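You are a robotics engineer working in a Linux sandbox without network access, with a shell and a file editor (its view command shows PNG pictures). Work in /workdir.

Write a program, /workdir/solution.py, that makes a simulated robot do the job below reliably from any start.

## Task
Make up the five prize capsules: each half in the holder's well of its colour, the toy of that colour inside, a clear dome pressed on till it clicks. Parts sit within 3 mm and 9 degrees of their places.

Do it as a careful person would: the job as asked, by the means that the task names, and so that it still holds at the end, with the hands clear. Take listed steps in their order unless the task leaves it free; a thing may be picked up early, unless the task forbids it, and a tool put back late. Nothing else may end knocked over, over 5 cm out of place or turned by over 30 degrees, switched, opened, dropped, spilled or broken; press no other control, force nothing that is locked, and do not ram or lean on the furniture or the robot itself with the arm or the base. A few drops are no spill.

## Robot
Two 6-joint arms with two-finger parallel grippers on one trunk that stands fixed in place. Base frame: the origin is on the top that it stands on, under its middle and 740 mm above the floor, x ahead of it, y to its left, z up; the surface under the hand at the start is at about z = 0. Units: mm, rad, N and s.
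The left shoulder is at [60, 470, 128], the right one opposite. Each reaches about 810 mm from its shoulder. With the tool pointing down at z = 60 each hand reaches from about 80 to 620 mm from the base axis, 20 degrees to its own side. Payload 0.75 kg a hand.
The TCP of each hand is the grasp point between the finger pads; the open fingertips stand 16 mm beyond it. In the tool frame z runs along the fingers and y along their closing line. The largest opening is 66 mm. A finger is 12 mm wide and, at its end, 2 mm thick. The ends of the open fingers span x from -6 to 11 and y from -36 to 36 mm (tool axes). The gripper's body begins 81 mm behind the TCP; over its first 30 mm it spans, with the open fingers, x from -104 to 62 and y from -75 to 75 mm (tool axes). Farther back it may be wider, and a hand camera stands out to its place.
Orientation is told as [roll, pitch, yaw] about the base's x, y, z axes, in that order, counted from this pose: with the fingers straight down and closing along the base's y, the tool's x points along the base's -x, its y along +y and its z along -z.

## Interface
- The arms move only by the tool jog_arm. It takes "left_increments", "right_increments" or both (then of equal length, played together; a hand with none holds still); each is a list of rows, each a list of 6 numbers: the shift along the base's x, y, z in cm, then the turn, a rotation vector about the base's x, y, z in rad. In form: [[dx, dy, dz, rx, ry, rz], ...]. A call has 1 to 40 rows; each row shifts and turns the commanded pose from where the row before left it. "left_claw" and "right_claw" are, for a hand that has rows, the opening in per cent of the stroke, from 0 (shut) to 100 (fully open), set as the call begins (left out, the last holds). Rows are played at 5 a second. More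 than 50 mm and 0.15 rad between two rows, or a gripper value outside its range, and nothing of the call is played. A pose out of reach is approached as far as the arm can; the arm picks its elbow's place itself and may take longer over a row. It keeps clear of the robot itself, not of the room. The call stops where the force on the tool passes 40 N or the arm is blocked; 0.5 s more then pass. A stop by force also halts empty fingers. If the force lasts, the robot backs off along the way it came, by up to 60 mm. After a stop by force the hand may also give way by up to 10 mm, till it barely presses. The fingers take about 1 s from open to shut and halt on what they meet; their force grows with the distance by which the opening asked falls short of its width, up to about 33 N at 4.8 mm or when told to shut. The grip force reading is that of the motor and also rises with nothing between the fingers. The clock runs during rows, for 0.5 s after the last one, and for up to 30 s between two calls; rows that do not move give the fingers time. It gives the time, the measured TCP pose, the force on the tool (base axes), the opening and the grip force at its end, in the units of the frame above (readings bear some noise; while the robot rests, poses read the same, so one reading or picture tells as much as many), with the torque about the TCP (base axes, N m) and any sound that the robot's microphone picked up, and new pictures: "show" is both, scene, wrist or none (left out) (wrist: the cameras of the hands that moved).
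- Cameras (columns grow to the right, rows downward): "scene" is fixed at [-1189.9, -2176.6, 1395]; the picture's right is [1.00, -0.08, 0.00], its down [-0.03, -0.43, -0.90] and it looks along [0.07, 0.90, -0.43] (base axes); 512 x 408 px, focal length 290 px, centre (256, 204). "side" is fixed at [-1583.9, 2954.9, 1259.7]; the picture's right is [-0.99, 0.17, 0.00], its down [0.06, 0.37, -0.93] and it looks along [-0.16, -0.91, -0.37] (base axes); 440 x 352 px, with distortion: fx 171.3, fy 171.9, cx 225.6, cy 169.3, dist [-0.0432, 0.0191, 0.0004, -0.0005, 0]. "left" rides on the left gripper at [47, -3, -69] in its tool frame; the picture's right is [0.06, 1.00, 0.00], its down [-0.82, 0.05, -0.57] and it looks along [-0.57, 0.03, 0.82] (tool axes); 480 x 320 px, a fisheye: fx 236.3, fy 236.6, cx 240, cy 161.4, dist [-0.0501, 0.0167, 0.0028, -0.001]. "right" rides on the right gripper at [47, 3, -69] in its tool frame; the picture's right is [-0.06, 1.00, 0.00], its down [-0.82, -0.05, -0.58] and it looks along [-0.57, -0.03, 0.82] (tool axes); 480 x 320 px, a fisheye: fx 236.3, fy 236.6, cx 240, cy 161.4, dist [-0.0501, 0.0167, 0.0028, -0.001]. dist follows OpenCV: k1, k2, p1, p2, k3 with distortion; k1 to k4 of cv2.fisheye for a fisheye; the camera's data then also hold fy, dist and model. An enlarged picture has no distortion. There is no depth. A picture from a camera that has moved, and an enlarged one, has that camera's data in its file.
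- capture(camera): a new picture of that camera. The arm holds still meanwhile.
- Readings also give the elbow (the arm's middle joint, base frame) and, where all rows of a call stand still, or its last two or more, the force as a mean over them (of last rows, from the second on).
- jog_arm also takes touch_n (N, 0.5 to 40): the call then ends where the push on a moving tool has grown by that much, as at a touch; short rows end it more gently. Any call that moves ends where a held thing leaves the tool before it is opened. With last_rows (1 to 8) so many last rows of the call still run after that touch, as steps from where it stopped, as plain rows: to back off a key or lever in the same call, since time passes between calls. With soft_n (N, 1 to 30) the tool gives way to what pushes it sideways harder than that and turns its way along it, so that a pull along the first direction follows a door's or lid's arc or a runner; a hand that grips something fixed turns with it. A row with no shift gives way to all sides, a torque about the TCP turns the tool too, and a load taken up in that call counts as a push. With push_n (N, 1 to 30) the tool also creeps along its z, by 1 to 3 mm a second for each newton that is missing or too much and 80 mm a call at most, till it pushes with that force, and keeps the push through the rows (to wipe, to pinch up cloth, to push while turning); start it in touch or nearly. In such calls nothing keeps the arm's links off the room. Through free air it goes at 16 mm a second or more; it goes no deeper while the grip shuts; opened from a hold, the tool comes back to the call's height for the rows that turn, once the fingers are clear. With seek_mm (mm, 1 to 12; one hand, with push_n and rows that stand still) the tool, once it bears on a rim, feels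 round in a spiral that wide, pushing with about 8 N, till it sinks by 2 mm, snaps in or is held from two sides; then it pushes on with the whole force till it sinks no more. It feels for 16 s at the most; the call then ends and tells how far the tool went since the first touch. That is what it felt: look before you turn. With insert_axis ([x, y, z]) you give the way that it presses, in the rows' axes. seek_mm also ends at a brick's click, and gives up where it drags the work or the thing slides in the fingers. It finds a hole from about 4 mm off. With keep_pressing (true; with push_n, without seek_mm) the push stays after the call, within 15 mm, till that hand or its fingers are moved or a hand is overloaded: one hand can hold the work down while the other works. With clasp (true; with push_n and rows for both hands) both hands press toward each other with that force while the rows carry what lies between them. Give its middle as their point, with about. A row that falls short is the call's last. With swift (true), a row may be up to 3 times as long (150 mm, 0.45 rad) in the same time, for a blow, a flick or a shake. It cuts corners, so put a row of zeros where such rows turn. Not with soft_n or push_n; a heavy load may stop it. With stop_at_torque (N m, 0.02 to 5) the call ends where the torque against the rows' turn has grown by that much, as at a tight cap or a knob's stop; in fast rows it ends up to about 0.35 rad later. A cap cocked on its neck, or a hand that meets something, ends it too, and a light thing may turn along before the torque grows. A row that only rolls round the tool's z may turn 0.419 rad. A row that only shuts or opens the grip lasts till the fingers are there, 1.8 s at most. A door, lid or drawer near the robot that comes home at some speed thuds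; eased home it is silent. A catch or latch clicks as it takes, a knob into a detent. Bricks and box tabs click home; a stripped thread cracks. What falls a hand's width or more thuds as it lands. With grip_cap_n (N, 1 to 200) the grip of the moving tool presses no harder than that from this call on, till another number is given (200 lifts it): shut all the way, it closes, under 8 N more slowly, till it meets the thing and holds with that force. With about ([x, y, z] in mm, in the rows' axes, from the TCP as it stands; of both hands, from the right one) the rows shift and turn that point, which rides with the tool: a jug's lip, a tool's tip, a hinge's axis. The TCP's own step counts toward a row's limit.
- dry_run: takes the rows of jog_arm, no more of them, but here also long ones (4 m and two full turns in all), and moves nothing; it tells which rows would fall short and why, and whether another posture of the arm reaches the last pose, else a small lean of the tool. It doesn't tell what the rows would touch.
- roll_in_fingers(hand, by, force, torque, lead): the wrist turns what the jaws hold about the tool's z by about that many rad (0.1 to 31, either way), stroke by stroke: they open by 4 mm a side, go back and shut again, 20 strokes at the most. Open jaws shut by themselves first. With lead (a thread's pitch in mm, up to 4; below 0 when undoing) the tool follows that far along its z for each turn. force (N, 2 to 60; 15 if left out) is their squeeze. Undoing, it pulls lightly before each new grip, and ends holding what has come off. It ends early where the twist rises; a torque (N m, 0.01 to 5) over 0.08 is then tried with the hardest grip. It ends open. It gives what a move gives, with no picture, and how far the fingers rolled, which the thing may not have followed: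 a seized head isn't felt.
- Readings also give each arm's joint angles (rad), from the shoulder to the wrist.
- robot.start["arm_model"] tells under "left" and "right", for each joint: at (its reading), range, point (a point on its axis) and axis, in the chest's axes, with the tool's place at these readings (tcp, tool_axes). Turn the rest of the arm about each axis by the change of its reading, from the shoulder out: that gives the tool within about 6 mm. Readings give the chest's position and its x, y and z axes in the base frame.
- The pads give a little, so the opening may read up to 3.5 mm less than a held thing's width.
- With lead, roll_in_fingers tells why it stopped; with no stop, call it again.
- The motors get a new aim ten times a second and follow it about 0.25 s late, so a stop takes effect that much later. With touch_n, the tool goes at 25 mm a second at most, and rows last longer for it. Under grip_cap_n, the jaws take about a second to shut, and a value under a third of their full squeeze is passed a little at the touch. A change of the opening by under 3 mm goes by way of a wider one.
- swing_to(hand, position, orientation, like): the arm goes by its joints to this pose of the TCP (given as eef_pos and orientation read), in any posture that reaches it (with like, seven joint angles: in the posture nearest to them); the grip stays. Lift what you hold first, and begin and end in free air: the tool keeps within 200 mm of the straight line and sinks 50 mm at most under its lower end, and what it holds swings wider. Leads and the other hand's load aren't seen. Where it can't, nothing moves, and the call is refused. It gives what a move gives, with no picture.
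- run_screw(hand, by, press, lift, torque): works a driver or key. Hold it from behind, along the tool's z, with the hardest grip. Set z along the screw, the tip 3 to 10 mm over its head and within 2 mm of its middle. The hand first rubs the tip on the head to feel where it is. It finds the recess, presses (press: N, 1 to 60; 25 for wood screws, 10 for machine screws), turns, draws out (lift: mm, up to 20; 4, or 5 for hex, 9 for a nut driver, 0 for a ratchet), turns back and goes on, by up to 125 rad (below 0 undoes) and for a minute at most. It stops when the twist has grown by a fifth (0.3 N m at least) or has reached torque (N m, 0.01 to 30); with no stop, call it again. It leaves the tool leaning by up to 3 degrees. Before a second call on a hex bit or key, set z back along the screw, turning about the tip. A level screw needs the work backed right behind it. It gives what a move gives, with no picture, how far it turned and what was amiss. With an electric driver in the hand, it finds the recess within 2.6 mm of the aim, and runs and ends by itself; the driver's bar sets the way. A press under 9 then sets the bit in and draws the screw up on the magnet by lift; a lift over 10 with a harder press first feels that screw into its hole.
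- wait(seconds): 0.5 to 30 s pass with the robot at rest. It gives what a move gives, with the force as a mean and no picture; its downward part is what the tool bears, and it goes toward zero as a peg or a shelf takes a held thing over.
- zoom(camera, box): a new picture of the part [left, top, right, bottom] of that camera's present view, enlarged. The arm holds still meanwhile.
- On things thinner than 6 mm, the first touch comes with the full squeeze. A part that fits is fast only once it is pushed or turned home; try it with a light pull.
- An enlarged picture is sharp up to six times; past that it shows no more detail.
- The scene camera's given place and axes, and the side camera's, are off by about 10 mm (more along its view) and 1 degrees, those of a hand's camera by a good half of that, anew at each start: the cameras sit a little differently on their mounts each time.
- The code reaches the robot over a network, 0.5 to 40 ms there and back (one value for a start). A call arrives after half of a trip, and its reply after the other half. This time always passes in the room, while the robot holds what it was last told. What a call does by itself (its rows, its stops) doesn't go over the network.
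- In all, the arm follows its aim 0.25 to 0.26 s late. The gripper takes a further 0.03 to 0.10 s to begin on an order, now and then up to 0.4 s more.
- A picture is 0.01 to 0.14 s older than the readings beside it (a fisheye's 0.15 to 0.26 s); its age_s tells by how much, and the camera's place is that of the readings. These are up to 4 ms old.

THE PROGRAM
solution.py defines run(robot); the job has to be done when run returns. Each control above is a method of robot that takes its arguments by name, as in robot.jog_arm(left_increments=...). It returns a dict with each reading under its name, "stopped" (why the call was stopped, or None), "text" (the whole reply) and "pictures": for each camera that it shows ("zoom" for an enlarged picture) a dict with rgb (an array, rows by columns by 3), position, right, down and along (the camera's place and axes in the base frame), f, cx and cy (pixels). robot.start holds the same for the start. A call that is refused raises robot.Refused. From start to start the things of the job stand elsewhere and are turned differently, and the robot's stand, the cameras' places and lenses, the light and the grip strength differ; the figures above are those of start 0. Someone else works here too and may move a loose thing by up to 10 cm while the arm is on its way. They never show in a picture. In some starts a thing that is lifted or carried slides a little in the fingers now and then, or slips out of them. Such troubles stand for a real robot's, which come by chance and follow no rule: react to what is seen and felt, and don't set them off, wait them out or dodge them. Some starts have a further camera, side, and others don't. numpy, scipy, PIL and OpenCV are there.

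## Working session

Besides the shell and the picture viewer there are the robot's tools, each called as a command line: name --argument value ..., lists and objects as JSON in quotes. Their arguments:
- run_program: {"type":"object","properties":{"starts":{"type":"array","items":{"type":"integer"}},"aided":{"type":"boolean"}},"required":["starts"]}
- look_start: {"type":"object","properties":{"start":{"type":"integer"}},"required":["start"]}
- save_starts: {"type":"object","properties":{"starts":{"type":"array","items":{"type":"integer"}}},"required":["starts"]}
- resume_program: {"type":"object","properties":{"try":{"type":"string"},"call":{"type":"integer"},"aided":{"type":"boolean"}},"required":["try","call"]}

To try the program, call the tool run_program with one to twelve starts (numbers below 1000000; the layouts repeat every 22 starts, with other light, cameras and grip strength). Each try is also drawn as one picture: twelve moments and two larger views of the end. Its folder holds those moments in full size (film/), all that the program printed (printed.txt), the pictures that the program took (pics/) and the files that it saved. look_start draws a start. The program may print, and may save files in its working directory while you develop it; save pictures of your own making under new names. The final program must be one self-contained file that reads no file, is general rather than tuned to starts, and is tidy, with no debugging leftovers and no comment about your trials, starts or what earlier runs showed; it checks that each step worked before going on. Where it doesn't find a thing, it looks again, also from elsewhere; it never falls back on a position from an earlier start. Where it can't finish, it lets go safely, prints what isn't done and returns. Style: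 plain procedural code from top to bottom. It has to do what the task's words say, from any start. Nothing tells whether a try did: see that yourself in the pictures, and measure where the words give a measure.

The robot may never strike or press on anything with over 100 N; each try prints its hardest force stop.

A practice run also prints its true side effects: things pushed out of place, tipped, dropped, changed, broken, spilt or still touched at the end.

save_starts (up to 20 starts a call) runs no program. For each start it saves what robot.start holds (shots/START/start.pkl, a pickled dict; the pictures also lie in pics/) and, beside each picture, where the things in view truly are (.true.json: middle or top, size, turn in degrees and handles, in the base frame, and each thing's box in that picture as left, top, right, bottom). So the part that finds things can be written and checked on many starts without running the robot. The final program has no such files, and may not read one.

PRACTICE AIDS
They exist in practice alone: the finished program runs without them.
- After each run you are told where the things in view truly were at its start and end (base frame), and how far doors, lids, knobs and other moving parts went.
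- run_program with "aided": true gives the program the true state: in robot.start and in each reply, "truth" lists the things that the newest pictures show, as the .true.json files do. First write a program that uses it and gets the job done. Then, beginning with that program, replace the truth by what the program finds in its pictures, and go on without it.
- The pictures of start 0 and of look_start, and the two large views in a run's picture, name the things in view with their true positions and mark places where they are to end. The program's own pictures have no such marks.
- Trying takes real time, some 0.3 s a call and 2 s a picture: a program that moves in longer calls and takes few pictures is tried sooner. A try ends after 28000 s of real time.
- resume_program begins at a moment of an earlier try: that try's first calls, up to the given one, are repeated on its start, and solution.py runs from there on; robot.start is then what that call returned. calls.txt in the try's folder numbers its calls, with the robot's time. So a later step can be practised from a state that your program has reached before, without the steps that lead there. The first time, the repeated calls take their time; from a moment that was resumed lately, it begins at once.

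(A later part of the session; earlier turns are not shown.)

```bash
cd /workdir/dev && cat src/40_holder.py src/50_parts.py
```

```text
# ---------------------------------------------------------------- holder and calibration

def holder_edges():
    """Points on the rings' outer edges and round the holder's top, their normals and their well (5: none)."""
    points, normals, wells = [], [], []
    for well in range(5):
        points.append(circle(48) * RING_RADIUS + well_in_holder(well, HOLDER_SIZE[2]))
        normals.append(circle(48))
        wells += [well] * 48
    for normal in circle(4).round():
        along = np.cross(UP, normal)
        length = abs(along @ HOLDER_SIZE) - 10
        spread = np.linspace(-0.5, 0.5, int(length / 7))[:, None] * length
        points.append(normal * HOLDER_SIZE / 2 + along * spread + UP * (HOLDER_SIZE[2] - 0.2))
        normals.append(np.tile(normal, (len(spread), 1)))
        wells += [5] * len(spread)
    return np.vstack(points), np.vstack(normals), np.array(wells)


def well_in_holder(well, height=0.0):
    return np.array([(well - 2) * WELL_PITCH, 0.0, height])


def find_rings(view):
    """The middle pixel of each colour's ring: a blob of its size that lies on the bright holder."""
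    image, fingers, found = balanced(view), finger_mask(view), []
    for colour, mask in colour_masks(image, 0.16).items():
        mask = cv2.morphologyEx(mask.astype(np.uint8), cv2.MORPH_CLOSE, np.ones((5, 5)))
        for contour in cv2.findContours(mask, cv2.RETR_EXTERNAL, cv2.CHAIN_APPROX_NONE)[0]:
            hull = cv2.convexHull(contour)[:, 0]
            if len(contour) < 30 or hull.min() < 2 or hull.max() > 477 or fingers[hull[:, 1], hull[:, 0]].any():
                continue
            outline = on_plane(view, hull, HOLDER_SIZE[2])[:, :2].astype(np.float32)
            middle, sides, _ = cv2.minAreaRect(outline)
            if not 42 < min(sides) <= max(sides) < 95:
                continue
            middle = np.r_[middle, HOLDER_SIZE[2]]
            around = sample(image, project(view, middle + circle(32) * (max(sides) / 2 + 4))[None])[0].min(1)
            if (around > 1.2).mean() > 0.5:
                found.append((cv2.contourArea(hull), colour, middle))
    rings = {}
    for _, colour, middle in sorted(found, key=lambda ring: -ring[0]):
        if colour not in rings and all(np.linalg.norm(middle - other) > 30 for other in rings.values()):
            rings[colour] = middle
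    return {colour: project(view, middle) for colour, middle in rings.items()}


def order_of_wells(views):
    """The wells' colours from one end of the holder to the other, or None."""
    for view in views:
        rings = find_rings(view)
        if len(rings) == 5:
            places = on_plane(view, list(rings.values()), HOLDER_SIZE[2])[:, :2]
            _, spread, axes = np.linalg.svd(places - places.mean(0))
            if spread[1] < 0.08 * spread[0]:
                return [list(rings)[index] for index in np.argsort(places @ axes[0])]
    return None


def guess_holder(view, order, tolerance=3.0):
    """A rough pose of the holder in the camera's frame from the rings in view, or None."""
    rings = find_rings(view)
    if len(rings) < 3:
        return None
    model = np.array([well_in_holder(order.index(colour), HOLDER_SIZE[2]) for colour in rings])
    spots = np.array(list(rings.values()))
    places = on_plane(view, spots, HOLDER_SIZE[2])[:, :2]
    axis, middle = np.polyfit(model[:, 0], places, 1)
    guess = inverse(view["camera"]) @ flat_frame(*middle, np.arctan2(axis[1], axis[0]))
    fit = least_squares(lambda six: np.r_[(pixels(view, carry(guess @ nudge(six), model)) - spots).ravel(),
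                                          six[:2] / 0.06], np.zeros(6), x_scale=[0.01] * 3 + [1] * 3)
    return guess @ nudge(fit.x) if np.abs(fit.fun[:-2]).max() < tolerance else None


def behind_posts(eye, points, posts):
    """Which points are hidden from the eye by upright cylinders (x, y, radius, bottom, top)."""
    hidden = np.zeros(len(points), bool)
    for x, y, radius, bottom, top in posts:
        heights = np.linspace(bottom, top, 9)[:, None]
        share = (heights - points[:, 2]) / (eye[2] - points[:, 2])
        passing = points[:, :2] + share[..., None] * (eye - points)[:, :2]
        hidden |= ((np.linalg.norm(passing - [x, y], axis=2) < radius) & (share > 0)).any(0)
    return hidden


def fit_holder(view, order, guess, posts=(), reaches=(7, 4, 2), pull=0.0):
    """Fit the holder's pose in the camera's frame to its edges.

    Gives the pose, the number of edge points that agree with it and its covariance. pull holds
    the tilt near the guess; posts, in the holder's frame, hide edges behind them.
    """
    points, normals, wells = holder_edges()
    image, fingers, pose = balanced(view), finger_mask(view, 3.0).astype(np.float32), guess
    sign = np.where(wells == 5, -1, 1)
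    values = np.zeros(7)   # the pose's change, then the pixels by which bright parts look too large
    for reach in reaches:
        local, eye = carry(pose, points), inverse(pose)[:3, 3]
        spots, across, steps, profiles = edge_profiles(
            view, image, local, normals @ pose[:3, :3].T, np.cross(UP, normals) @ pose[:3, :3].T, reach)
        pale = profiles.min(2)
        masks = colour_masks(profiles, 0.1)
        plain = profiles.max(2) < 1.55 * pale
        inside = plain & (wells == 5)[:, None]
        for well, colour in enumerate(order):
            inside[wells == well] = masks[colour][wells == well]
        rise = sign[:, None] * (pale[:, 5:-3] - pale[:, 3:-5]) / np.fmax(pale[:, 8:], pale[:, :-8])
        found, offset = strongest_edges(steps, rise, inside[:, :-8] & plain[:, 8:], 0.05)
        found &= (sample(fingers, spots[None])[0] == 0) & (local[:, 2] > 20) & ~behind_posts(eye, points, posts)
        wall = ((pixels(view, carry(pose, points * [1, 1, 0])) - spots) * across).sum(1)
        found &= (wells < 5) | (wall < -0.5) | (wall > reach + 3)
        if found.sum() < 30:
            return None, 0, None
        edges = (spots + offset[:, None] * across)[found]

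        def misfit(values):
            miss = ((pixels(view, carry(guess @ nudge(values), points[found])) - edges) * across[found]).sum(1)
            miss = miss - values[6] * sign[found]
            return np.r_[np.arcsinh(miss * 6 / reach) * reach / 6, values[:2] * pull, values[6]]

        fit = least_squares(misfit, values, x_scale=[0.01] * 3 + [1] * 4)
        values, pose = fit.x, guess @ nudge(fit.x)
    covariance = np.linalg.pinv(fit.jac.T @ fit.jac)[:6, :6] * 0.6 ** 2
    return pose, int((np.abs(fit.fun[:-3]) < 0.4).sum()), covariance


def locate_fingertips(views):
    """The point between the open fingertips in the camera's frame, from the mean of like views."""
    view, given = views[0], inverse(views[0]["arm"]["given_mount"])
    image = np.log(np.mean([other["rgb"].mean(2) for other in views], 0).astype(np.float32) + 20)
    points, outward, along = [], [], []
    for side in (-1, 1):
        y = side * (view["gap"] / 2 + 0.6)
        for a, b, normal in (([7.5, y, 15.7], [-2.7, y, 16.4], [0, 0, 1]),
                             ([-2.7, y, 16.4], [-7.0, y, -10.6], [-1, 0, 0]),
                             ([7.5, y + side * 1.7, 15.7], [14.3, y + side * 8.0, -1.0], [1, side, 1])):
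            points += list(np.linspace(a, b, 12)[2:-2])
            outward += [normal] * 8
            along += [np.subtract(b, a)] * 8
    local = carry(given, points)
    outward, along = np.array(outward) @ given[:3, :3].T, unit(np.array(along)) @ given[:3, :3].T
    across = edge_profiles(view, image, local, outward, along, 1)[1]
    shift = np.zeros(3)
    for step, count, width in ((1.5, 10, 2.0), (0.5, 4, 1.0), (0.15, 5, 0.7)):
        grid = np.mgrid[-count:count + 1, -count:count + 1, -count:count + 1].reshape(3, -1).T
        trials = shift + grid * step
        spots = pixels(view, local + trials[:, None])
        rise = sample(image, spots + across * width) - sample(image, spots - across * width)
        shift = trials[np.nan_to_num(rise).mean(1).argmax()]
    return carry(given, TIP) + shift


def know_camera(arm, views):
    """Learn the camera's colour cast and where it sits against the fingers."""
    arm["tips"] = locate_fingertips(views)
    arm["mount"] = shifted(arm["mount"], TIP - carry(arm["mount"], arm["tips"]))
    arm["white"] = measure_white([place_view(view) for view in views])


def add_sighting(view, order, guess=None):
    """Keep the holder's pose in this view for the calibration, if it is seen well."""
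    guess = guess_holder(view, order) if guess is None else guess
    if guess is None:
        return False
    pose, count, covariance = fit_holder(view, order, guess)
    if count < 110:
        return False
    arm_play = np.diag([0.002] * 3 + [0.4] * 3) ** 2
    weight = np.linalg.cholesky(np.linalg.inv(covariance + arm_play)).T
    view["arm"]["sightings"].append({"joints": view["joints"], "holder": pose, "weight": weight})
    return True


def calibrate(arms):
    """Fit each arm's joint offsets and camera mount, and the holder's place, to all sightings.

    Gives the holder's pose and each arm's misses, in standard deviations.
    """
    arms = [arm for arm in arms if arm["sightings"]]
    last = arms[0]["sightings"][-1]
    seen = forward(arms[0], last["joints"] + arms[0]["offsets"])[0] @ arms[0]["mount"] @ last["holder"]
    spread = np.r_[[0.06] * 6, [0.012] * 3, [6.0] * 3]

    def misses(values):
        holder, result = flat_frame(*values[:3]), []
        for arm, own in zip(arms, values[3:].reshape(-1, 12)):
            mount, rows = arm["given_mount"] @ nudge(own[6:]), []
            for sighting in arm["sightings"]:
                error = inverse(forward(arm, sighting["joints"] + own[:6])[0] @ mount @ sighting["holder"]) @ holder
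                rows.append(sighting["weight"] @ np.r_[turn_vector(error[:3, :3]), error[:3, 3]])
            result.append((np.array(rows), (carry(mount, arm["tips"]) - TIP) / 0.3, own / spread))
        return result

    def misfit(values):
        return np.concatenate([np.r_[np.arcsinh(rows.ravel() / 2) * 2, tips, prior]
                               for rows, tips, prior in misses(values)])

    values = np.r_[seen[:2, 3], np.arctan2(seen[1, 0], seen[0, 0])]
    for arm in arms:
        mount = inverse(arm["given_mount"]) @ arm["mount"]
        values = np.r_[values, arm["offsets"], turn_vector(mount[:3, :3]), mount[:3, 3]]
    scales = np.r_[10, 10, 0.05, np.tile(spread, len(arms))]
    values = least_squares(misfit, values, x_scale=scales, ftol=1e-4, max_nfev=25).x
    for arm, own in zip(arms, values[3:].reshape(-1, 12)):
        arm["offsets"], arm["mount"] = own[:6], arm["given_mount"] @ nudge(own[6:])
    return flat_frame(*values[:3]), [np.abs(rows).max(1) for rows, _, _ in misses(values)]


def park(robot, arm):
    """Take the hand up and out of the other arm's way."""
    pose = tool_pose(arm)
    if pose[2, 3] < 150:
        move(robot, arm, within_reach(arm, shifted(pose, UP * (170 - pose[2, 3]))))
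    move(robot, arm, hand_pose(arm["shoulder"] * [1, 1, 0] + [190, 0, 230], 0.0), stride=45.0)
    arm["parked"] = True


def survey(robot, arm):
    """Wide pictures of this arm's side of the table, from above everything that stands on it."""
    views = []
    for x, y, yaw, lean in ((260, 440, 0.3, 0.0), (440, 400, 0.0, 0.1), (480, 290, -0.3, 0.25), (430, 120, -0.3, 0.3),
                            (310, 70, 0.0, 0.0), (170, 40, -0.3, 0.0), (100, 150, -1.2, -0.1), (170, 260, -0.4, 0.0)):
        pose = hand_pose([x, y * arm["side"], 235], yaw * arm["side"], lean)
        move(robot, arm, within_reach(arm, pose), stride=45.0, rest=3)
        views.append(take_view(robot, arm))
    return views


def view_holder(robot, arm, middle, twist, lean, height, aside=0.0):
    """A wide picture of the holder with the hand turned and leant as asked."""
    heading = bearing(arm, middle)
    yaw = heading + twist
    tip = middle + UP * height + turn(UP * heading) @ [0, aside, 0] \
        - turn(UP * yaw) @ [np.tan(lean) * height + 10, 0, 0]
    move(robot, arm, within_reach(arm, hand_pose(tip, yaw, lean)), stride=40.0, rest=3)
    return take_view(robot, arm)


def find_order(robot, arms, views):
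    """The wells' colours in their order, from more pictures if these do not show the whole holder."""
    for attempt in range(7):
        order = order_of_wells(views)
        if order and sum([add_sighting(view, order) for view in views]):
            return order
        seen = [on_plane(view, spot, HOLDER_SIZE[2]) for view in views for spot in find_rings(view).values()]
        middle = np.median(seen, 0) if seen else np.array([150.0 + 50 * attempt, 0.0, 0.0])
        arm = arms[attempt % 2]
        views.append(view_holder(robot, arm, middle, arm["side"] * (1.0 - 0.5 * (attempt // 2)), 0.0, 190.0))
        park(robot, arm)
    raise Trouble("the holder was not found")


def calibrate_on_holder(robot, arms, order):
    """Let each hand look at the holder in varied postures until it is calibrated. Gives the holder's pose."""
    holder = calibrate(arms)[0]
    for arm in arms:
        for twist, lean, height, aside in ((0, 0, 130, 0), (0.8, 0, 90, 0), (0.5, 0.4, 100, 0), (-0.5, 0.4, 100, 0),
                                           (-0.8, 0, 90, 0), (-0.2, 0.2, 70, 0), (0.3, 0.1, 110, 50),
                                           (-0.3, 0.1, 110, -50), (1.2, 0.1, 140, 0), (-1.2, 0.1, 140, 0)):
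            if aside and len(arm["sightings"]) >= 6:
                break
            view = view_holder(robot, arm, carry(holder, UP * HOLDER_SIZE[2]), twist, lean, height, aside)
            expected = inverse(view["camera"]) @ holder
            if add_sighting(view, order) or (len(arm["sightings"]) > 2 and add_sighting(view, order, expected)):
                holder = calibrate(arms)[0]
        park(robot, arm)
        if len(arm["sightings"]) < 4:
            raise Trouble("the %s hand could not see the holder well enough" % arm["name"])
    return holder


# ---------------------------------------------------------------- parts from close by

def edge_maps(view):
    """For eight directions, how clearly each pixel lies on an edge that faces that way (0 to 1)."""
    image = np.log(balanced(view, 1.2) + 0.15)
    across, down = (cv2.Sobel(image, cv2.CV_32F, *order, ksize=3) / 8 for order in ((1, 0), (0, 1)))
    level = cv2.dilate(np.hypot(across, down).max(2), np.ones((5, 5))) + 0.008
    slopes = [np.abs(across * x + down * y).max(2) for x, y, _ in circle(16)[:8].astype(np.float32)]
    clear = finger_mask(view) == 0
    clear[[0, -1]] = clear[:, [0, -1]] = False
    return np.array([np.maximum(slopes[way] - slopes[way - 4], 0) / level * clear for way in range(8)])


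def round_edges(view, pose, shape):
    """Points of a round part that show as edges, in its own frame, and the way that each edge faces."""
    local = inverse(view["camera"]) @ pose
    skin = np.vstack([circle(120) * radius + UP * height for radius, height in shape["profile"]])
    normals = circle(80)[:, :2]
    points = [skin[(pixels(view, carry(local, skin)) @ normals.T).argmax(0)]]
    angles = [np.arctan2(normals[:, 1], normals[:, 0])]
    for radius, height in shape["lines"]:
        points.append(circle(40) * radius + UP * height)
        spots = pixels(view, carry(local, points[-1]))
        tangent = np.roll(spots, -1, 0) - np.roll(spots, 1, 0)
        angles.append(np.arctan2(tangent[:, 0], -tangent[:, 1]))
    return np.vstack(points), np.round(np.concatenate(angles) * 8 / np.pi).astype(int) % 8


def fit_round(view, shape, guess, play, axes=np.eye(3)):
    """Search round a guessed pose for the one that fits the edges best. Gives it and its score (0 to 1).

    play tells how far the part may be off, in mm: its rim turned about each of the axes, then shifted along them.
    """
    maps, to_camera, play = edge_maps(view), inverse(view["camera"]), np.array(play, float)
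    per_mm = view["f"] / carry(to_camera, guess[:3, 3])[2]

    def placed(change):
        middle = carry(guess, UP * 12)
        rotation = turn(axes @ change[:3] / 25)
        return frame(rotation, middle + axes @ change[3:] - rotation @ middle) @ guess

    def best_near(change, counts, step, blurred, keep):
        points, ways = round_edges(view, placed(change), shape)
        spots = project(view, carry(placed(change), points))
        slopes = np.array([project(view, carry(placed(change + one), points)) - spots for one in np.eye(6)])
        grid = np.stack(np.meshgrid(*[np.arange(-n, n + 1) * step for n in counts]), -1).reshape(-1, 6)
        grid = grid[(np.abs(change + grid) <= play + 1e-6).all(1)]
        trials = spots.astype(np.float32) + np.tensordot(grid.astype(np.float32), slopes.astype(np.float32), 1)
        trials = np.clip(trials + 0.5, 0, maps.shape[1] - 1).astype(np.int16)
        scores, found = blurred[ways, trials[..., 1], trials[..., 0]].mean(1), []
        while len(found) < keep and scores.max() > -1:
            best = scores.argmax()
            found.append((scores[best], change + grid[best]))
            scores[np.abs(grid - grid[best]).max(1) < 1.5 * step] = -1
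        return found

    found = [(0.0, np.zeros(6))]
    for step, keep in ((1.6, 8), (0.8, 4), (0.4, 2), (0.2, 1)):
        size = 2 * int(0.6 * step * per_mm) + 1
        blurred = np.array([cv2.dilate(one, cv2.getStructuringElement(cv2.MORPH_ELLIPSE, (size, size)))
                            for one in maps])
        counts = (play / step).astype(int) if step > 1 else np.minimum(play / step, 2).astype(int)
        each_keeps = keep // len(found) or 1
        found = [each for _, change in found for each in best_near(change, counts, step, blurred, each_keeps)]
        found = sorted(found, key=lambda each: -each[0])[:keep]
    return placed(found[0][1]), float(found[0][0])


def colour_share(view, colour, points):
    """The share of these points that show this colour."""
    return colour_masks(sample(balanced(view), project(view, points)[None]), 0.1)[colour].mean()


def toy_outline(view, colour, foot):
    """The ground plan of the toy of this colour that stands near foot, or None."""
    image, middle = balanced(view, 1.0), foot + UP * 10
    rows, columns = np.mgrid[0:480, 0:480]
    near = np.linalg.norm(on_plane(view, np.dstack([columns, rows]), middle[2]) - middle, axis=2) < 36
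    own = colour_masks(image, 0.1)[colour] & near
    vivid = own | near & (image.min(2) < 0.55 * image.max(2)) & (image.max(2) > 0.5)
    for other, mask in colour_masks(image, 0.1).items():
        vivid &= ~mask | (other == colour)
    vivid = cv2.morphologyEx(vivid.astype(np.uint8), cv2.MORPH_OPEN, np.ones((3, 3)))
    count, labels = cv2.connectedComponents(cv2.dilate(vivid, np.ones((9, 9))))
    if count < 2:
        return None
    blob = (labels == 1 + np.bincount(labels[own], minlength=count)[1:].argmax()) & (vivid > 0)
    outline = on_plane(view, cv2.convexHull(np.argwhere(blob)[:, ::-1].astype(np.int32))[:, 0], middle[2])
    sides = cv2.minAreaRect(outline[:, :2].astype(np.float32))[1]
    if own[blob].mean() < 0.4 or not 11 < min(sides) <= max(sides) < 46:
        return None
    # Seen slantwise, its height makes it look longer along the line of sight.
    sight = middle - view["camera"][:3, 3]
    way = unit(sight * [1, 1, 0])
    along = outline @ way
    excess = min(8 * np.linalg.norm(sight[:2]) / -sight[2] / np.ptp(along), 0.35)
    return outline - np.outer(along - (along.min() + along.max()) / 2, way) * excess - UP * 10


def middle_of(outline, yaw):
    """The middle of an outline's extent along and across this direction."""
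    axes = turn(UP * yaw)
    local = outline @ axes
    return axes @ (local.min(0) + local.max(0)) / 2
```

```bash
cd /workdir/dev && cat src/60_map.py src/70_plan.py
```

```text
# ---------------------------------------------------------------- what stands where

def is_table(image):
    top, bottom = image.max(-1), image.min(-1)
    return (top - bottom < 0.17 * top) & (bottom > 0.42) & (top < 1.55)


def top_view(view, height):
    """The picture laid on the map's grid at this height (nan where unseen), and how slantwise it sees each cell."""
    image = balanced(view)
    image[finger_mask(view) > 0] = np.nan
    eye = view["camera"][:3, 3]
    slant = np.linalg.norm(GRID[..., :2] - eye[:2], axis=2) / (eye[2] - height)
    top = sample(image, project(view, GRID + UP * height))
    top[slant > 1.8] = np.nan
    return top, slant


def on_holder(world, places, margin=0.0):
    return (np.abs(carry(inverse(world["holder"]), places)[..., :2]) < HOLDER_SIZE[:2] / 2 + margin).all(-1)


def find_coloured(view):
    """The halves and toys that stand free on the table in this view."""
    image, fingers, eye = balanced(view), finger_mask(view), view["camera"][:3, 3]
    table, found = is_table(image), []
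    for colour, mask in colour_masks(image, 0.05).items():
        mask = cv2.morphologyEx(mask.astype(np.uint8), cv2.MORPH_CLOSE, np.ones((3, 3)))
        for contour in cv2.findContours(mask, cv2.RETR_EXTERNAL, cv2.CHAIN_APPROX_NONE)[0]:
            spots = contour[:, 0]
            if len(spots) < 10 or spots.min() < 2 or spots.max() > 477 or fingers[spots[:, 1], spots[:, 0]].any():
                continue
            directions = rays(view, spots)
            place = on_plane(view, project(view, eye + 100 * unit(directions.mean(0))), 12.0)
            slant, distance = np.linalg.norm((place - eye)[:2]) / (eye[2] - 12), np.linalg.norm(place - eye)
            across = unit(np.cross(place - eye, view["camera"][:3, 1]))
            flat = np.c_[directions @ across, directions @ np.cross(unit(place - eye), across)] * distance
            size = np.sqrt(cv2.contourArea(cv2.convexHull(flat.astype(np.float32))) * 4 / np.pi)
            blob = cv2.fillConvexPoly(np.zeros_like(mask), cv2.convexHull(contour), 1)
            rim = cv2.dilate(blob, np.ones((11, 11))) - cv2.dilate(blob, np.ones((5, 5)))
            if slant < 1.5 and 12 < size < 68 and table[rim > 0].mean() > 0.55:
                found.append((size, {"kind": "half" if size > 38 else "toy", "colour": colour,
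                                     "place": place * [1, 1, 0], "doubt": distance * (1 + slant)}))
    parts = []
    for _, part in sorted(found, key=lambda each: -each[0]):
        if all(np.linalg.norm(part["place"] - other["place"]) > (32 if other["kind"] == "half" else 16)
               for other in parts):
            parts.append(part)
    return parts


def find_domes(view):
    """Discs of a dome's size that are lighter than the table on all sides."""
    top, slant = top_view(view, 10.0)
    grey = np.where(np.ptp(top, axis=2) < 0.17 * top.max(2), np.log(top.mean(2)), np.nan).astype(np.float32)

    def at(offset):
        return np.roll(grey, -np.round(offset / GRID_STEP).astype(int), (0, 1))

    steps = []
    for way in circle(16)[:, :2]:
        inner, outer = np.fmax(at(way * 15), at(way * 21)), at(way * 32)
        steps.append(inner - outer - np.fmax(outer - at(way * 42), 0))
    steps = np.sort(np.nan_to_num(np.clip(steps, -0.05, 0.12), nan=-0.02), 0)
    score = steps[:12].mean(0) * (slant < 1.1) * (cv2.medianBlur(np.nan_to_num(top.mean(2), nan=2.0), 5) < 1.7)
    score = cv2.GaussianBlur(score.astype(np.float32), (0, 0), 0.7)
    peaks = np.argwhere((score > 0.035) & (score == cv2.dilate(score, np.ones((21, 21)))))
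    return [{"kind": "dome", "colour": None, "place": GRID[i, j].copy(), "score": float(score[i, j]),
             "doubt": view["camera"][2, 3] * (1 + slant[i, j]) ** 2 * (0.1 / score[i, j]) ** 2} for i, j in peaks]


def note_parts(world, view):
    """Bring the list of loose parts up to date from a wide view."""
    for part in find_coloured(view) + find_domes(view):
        if on_holder(world, part["place"], 5.0) or room_from_posts(part["place"][None], world["fixed"]) < 10:
            continue
        same = [known for known in world["parts"] if known["kind"] == part["kind"] and known["colour"] == part["colour"]
                and (part["colour"] or np.linalg.norm(known["place"] - part["place"]) < 35)]
        if not same:
            world["parts"].append(part)
        elif part["doubt"] < same[0]["doubt"] or (part["colour"] and part["doubt"] < 450
                                                  and np.linalg.norm(same[0]["place"] - part["place"]) > 25):
            same[0].pop("outline", None)
            same[0].update(part)


def forget(world, part):
    world["parts"] = [known for known in world["parts"] if known is not part]


def map_tall_things(world, views):
    """Distance maps of whatever else covers the table, each with its slope: white cards lean away."""
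    steepest, mosaic = np.full(GRID.shape[:2], 9.0), np.ones(GRID.shape, np.float32)
    for view in views:
        top, slant = top_view(view, 0.0)
        better = ~np.isnan(top[..., 0]) & (slant < steepest)
        steepest[better], mosaic[better] = slant[better], top[better]
    covered = ~is_table(mosaic) & ~on_holder(world, GRID, 25.0)
    for x, y, radius, _ in world["fixed"] + [(*part["place"][:2], 25, 0) for part in world["parts"]]:
        covered &= np.hypot(GRID[..., 0] - x, GRID[..., 1] - y) > radius + 15
    covered = cv2.morphologyEx(covered.astype(np.uint8), cv2.MORPH_CLOSE, np.ones((5, 5)))
    count, labels = cv2.connectedComponents(cv2.morphologyEx(covered, cv2.MORPH_OPEN, np.ones((5, 5))))
    masks = {0.0: np.zeros_like(covered), 0.33: np.zeros_like(covered)}
    for label in range(1, count):
        cells = labels == label
        if cells.sum() * GRID_STEP ** 2 > 70 ** 2:
            white = (mosaic[cells].min(1) > 1.3).mean() > 0.35
            masks[0.33 if white else 0.0][cells] = 1
    return [(slope, GRID_STEP * (np.minimum(cv2.distanceTransform(1 - mask, cv2.DIST_L2, 5), 100)
                                 - cv2.distanceTransform(mask, cv2.DIST_L2, 5))) for slope, mask in masks.items()]


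def room_from_posts(points, posts):
    """The least distance of points from upright cylinders (x, y, radius, top)."""
    posts = np.array(posts)
    aside = np.linalg.norm(points[:, None, :2] - posts[:, :2], axis=2) - posts[:, 2]
    return np.maximum(aside, points[:, 2:] - posts[:, 3]).min()


def capsule_top(world, well):
    done = world["wells"][well]
    return SEAT["dome"] + PART_SIZE["dome"][1] if "dome" in done else MOUTH_HEIGHT if done else HOLDER_SIZE[2]


def clearance(world, points, work=None):
    """How far these points stay from everything known, except from the place of work."""
    posts = [(*part["place"][:2], *PART_SIZE[part["kind"]]) for part in world["parts"]]
    posts += [(*carry(world["holder"], well_in_holder(well))[:2], 25.0, capsule_top(world, well))
              for well in range(5) if world["wells"][well]]
    posts = [post for post in posts if work is None or np.hypot(post[0] - work[0], post[1] - work[1]) > 20]
    room = room_from_posts(points, posts + world["fixed"])
    if work is None or not on_holder(world, work):
        local = np.abs(carry(inverse(world["holder"]), points))
        room = min(room, (local - HOLDER_SIZE * [0.5, 0.5, 1]).max(1).min())
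    for slope, distance in world["tall"]:
        cells = (points[:, :2] - np.outer(points[:, 2], [slope, 0]) - GRID[0, 0, :2]) / GRID_STEP
        cells = np.clip(cells.round().astype(int), 0, np.array(distance.shape) - 1)
        room = min(room, np.maximum(distance[cells[:, 0], cells[:, 1]], points[:, 2] - 280).min())
    return room


# ---------------------------------------------------------------- planning

def finger_points(gap, heights):
    """The fingers' outer edges at these heights above their tips."""
    return np.array([[TIP[0] + x, side * (gap / 2 + 2 + 0.38 * height), TIP[2] - height]
                     for height in heights for side in (-1, 1) for x in (-5.2 - 0.16 * height, 5 + 0.4 * height)])


def hand_points(gap):
    """Points on the fingers, the camera, the rail and the bracket opposite the camera."""
    camera = [[x, y, -56] for x in (36, 66) for y in (-16, 0, 16)]
    rail = [[x, y, -81] for x in (-30, 0, 35) for y in (-75, -50, -25, 0, 25, 50, 75)]
    bracket = [[x, y, z] for x, z in ((-65, -81), (-104, -81), (-115, -150)) for y in (-28, 0, 28)]
    return np.vstack([finger_points(gap, (0, 10, 22, 36, 52, 70)), camera, rail, bracket])


def hold_of(kind, lean):
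    """How a part that is gripped with this lean sits in the tool frame."""
    return inverse(hand_pose([4 * np.tan(lean), 0, GRIP_HEIGHT[kind] + 5 * np.sin(lean)], 0.0, lean))


def holding(place, yaw, hold):
    """The tool pose at which a part with this hold stands upright at a place."""
    return frame(turn(UP * yaw), place) @ inverse(hold)


def open_gap(kind):
    return 46.0 if kind == "toy" else OPEN_GAP


def best_yaw(world, arm, place, hold, gap, outline=None):
    """The cost and the yaw of the best way to stand the hand at a place; an outline is gripped where it is narrow."""
    heading, points = bearing(arm, place), hand_points(gap)
    twists = np.linspace(-1.6, 1.6, 17) if outline is None else np.linspace(-2.4, 2.4, 81)
    costs = np.abs(twists)
    if outline is not None:
        widths = np.ptp(outline[:, :2] @ [-np.sin(heading + twists), np.cos(heading + twists)], axis=0)
        costs = 0.5 * costs + np.minimum(1.5 * (widths - widths.min()), 12)
    best = (np.inf, heading)
    for cost, twist in sorted(zip(costs, twists)):
        pose = holding(place, heading + twist, hold)
        if cost < best[0] and spare_reach(arm, shifted(pose, UP * (45 if place[2] > 5 else 20))) > 0:
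            cost += (max(0.0, 14 - clearance(world, carry(pose, points), place)) / 4) ** 2
            best = min(best, (cost, heading + twist))
    return best


def plan_grip(world, part, seat, arms):
    """The best hand, hold and yaw to take a part with, and whether that hand can also set it in its seat."""
    kind, options, relay_cost = part["kind"], [], 8.0
    leans, lean_cost = np.arange(0, 0.6, 0.07), {"half": 40.0, "toy": 300.0, "dome": 70.0}[kind]
    seating = {(arm["name"], lean): best_yaw(world, arm, seat, hold_of(kind, lean), open_gap(kind) - 10)[0]
               + lean_cost * lean ** 2 for arm in world["arms"] for lean in leans}
    relayed = relay_cost + min(seating.values())
    for arm in arms:
        for lean in leans:
            hold, onward = hold_of(kind, lean), seating[arm["name"], lean]
            cost, yaw = best_yaw(world, arm, part["place"], hold, open_gap(kind), part.get("outline"))
            options.append({"arm": arm, "hold": hold, "yaw": yaw, "direct": onward <= relayed,
                            "cost": cost + 8 * lean + min(onward, relayed)})
    return min(options, key=lambda option: option["cost"])


def free_spot(world, arm, held):
    """A free place on the table, and a yaw there, where this hand can leave a part for either hand."""
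    options = []
    for x in range(90, 500, 25):
        for y in range(-400, 401, 25):
            place = np.array([x, y, 0.0])
            far = max(np.linalg.norm((place - each["shoulder"])[:2]) for each in world["arms"])
            room = clearance(world, place[None] + UP * 10)
            options.append((max(0, far - 520) / 15 + max(0, 70 - room) / 3
                            + np.linalg.norm((place - tool_pose(arm)[:3, 3])[:2]) / 300, x, y))
    places = [(cost, np.array([x, y, 0.0])) for cost, x, y in sorted(options)[:25]]
    tried = [(cost, place, *best_yaw(world, arm, place, held["hold"], OPEN_GAP)) for cost, place in places]
    _, place, _, yaw = min(tried, key=lambda option: option[0] + option[2])
    return place, yaw


def moving_points(arm):
    """Points of the hand and round the foot of what it holds."""
    points = hand_points(arm["gap"])
    if arm["held"]:
        points = np.vstack([points, carry(arm["held"]["hold"], circle(8) * PART_SIZE[arm["held"]["kind"]][0])])
    return points


def drawn_back(world, arm, pose):
    """The pose, drawn toward the shoulder until it is within reach and clear of tall things."""
    pose, inward = within_reach(arm, pose), unit((arm["shoulder"] - pose[:3, 3]) * [1, 1, 0])
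    for back in range(0, 120, 10):
        if clearance(world, carry(shifted(pose, inward * back), moving_points(arm))) > 8:
            return shifted(pose, inward * back)
    return pose


def travel(robot, world, arm, goal, rest=1, **options):
    """Go to a pose by the lowest path that is clear, with the other hand out of the way."""
    for other in world["arms"]:
        if other is not arm and not other["parked"]:
            park(robot, other)
    start, points = tool_pose(arm), moving_points(arm)

    def raised(pose, height):
        rise = height - carry(pose, points)[:, 2].min()
        return within_reach(arm, shifted(pose, UP * rise)) if rise > 3 else pose

    paths = []
    for height in (14, 46, 58, 78, 100, 130, 170):
        a, b = raised(start, height), raised(goal, height)
        count = 2 + int(np.linalg.norm((b - a)[:3, 3]) / 15 + np.linalg.norm(turn_vector(b[:3, :3] @ a[:3, :3].T)) * 8)
        room = min(clearance(world, carry(between(a, b, share), points)) for share in np.linspace(0, 1, count))
        paths.append((room, a, b))
        if room > 9:
            break
    _, a, b = max(paths, key=lambda path: path[0])
    stops = [a] * (a is not start) + [b] + [goal] * (b is not goal)
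    for stop in stops:
        for _ in range(3):
            reply = move(robot, arm, stop, stride=22.0 if arm["held"] else 40.0,
                         rest=rest if stop is goal else 0, **options)
            if not reply["stopped"]:
                break
        else:
            raise Trouble("the way was blocked")
```

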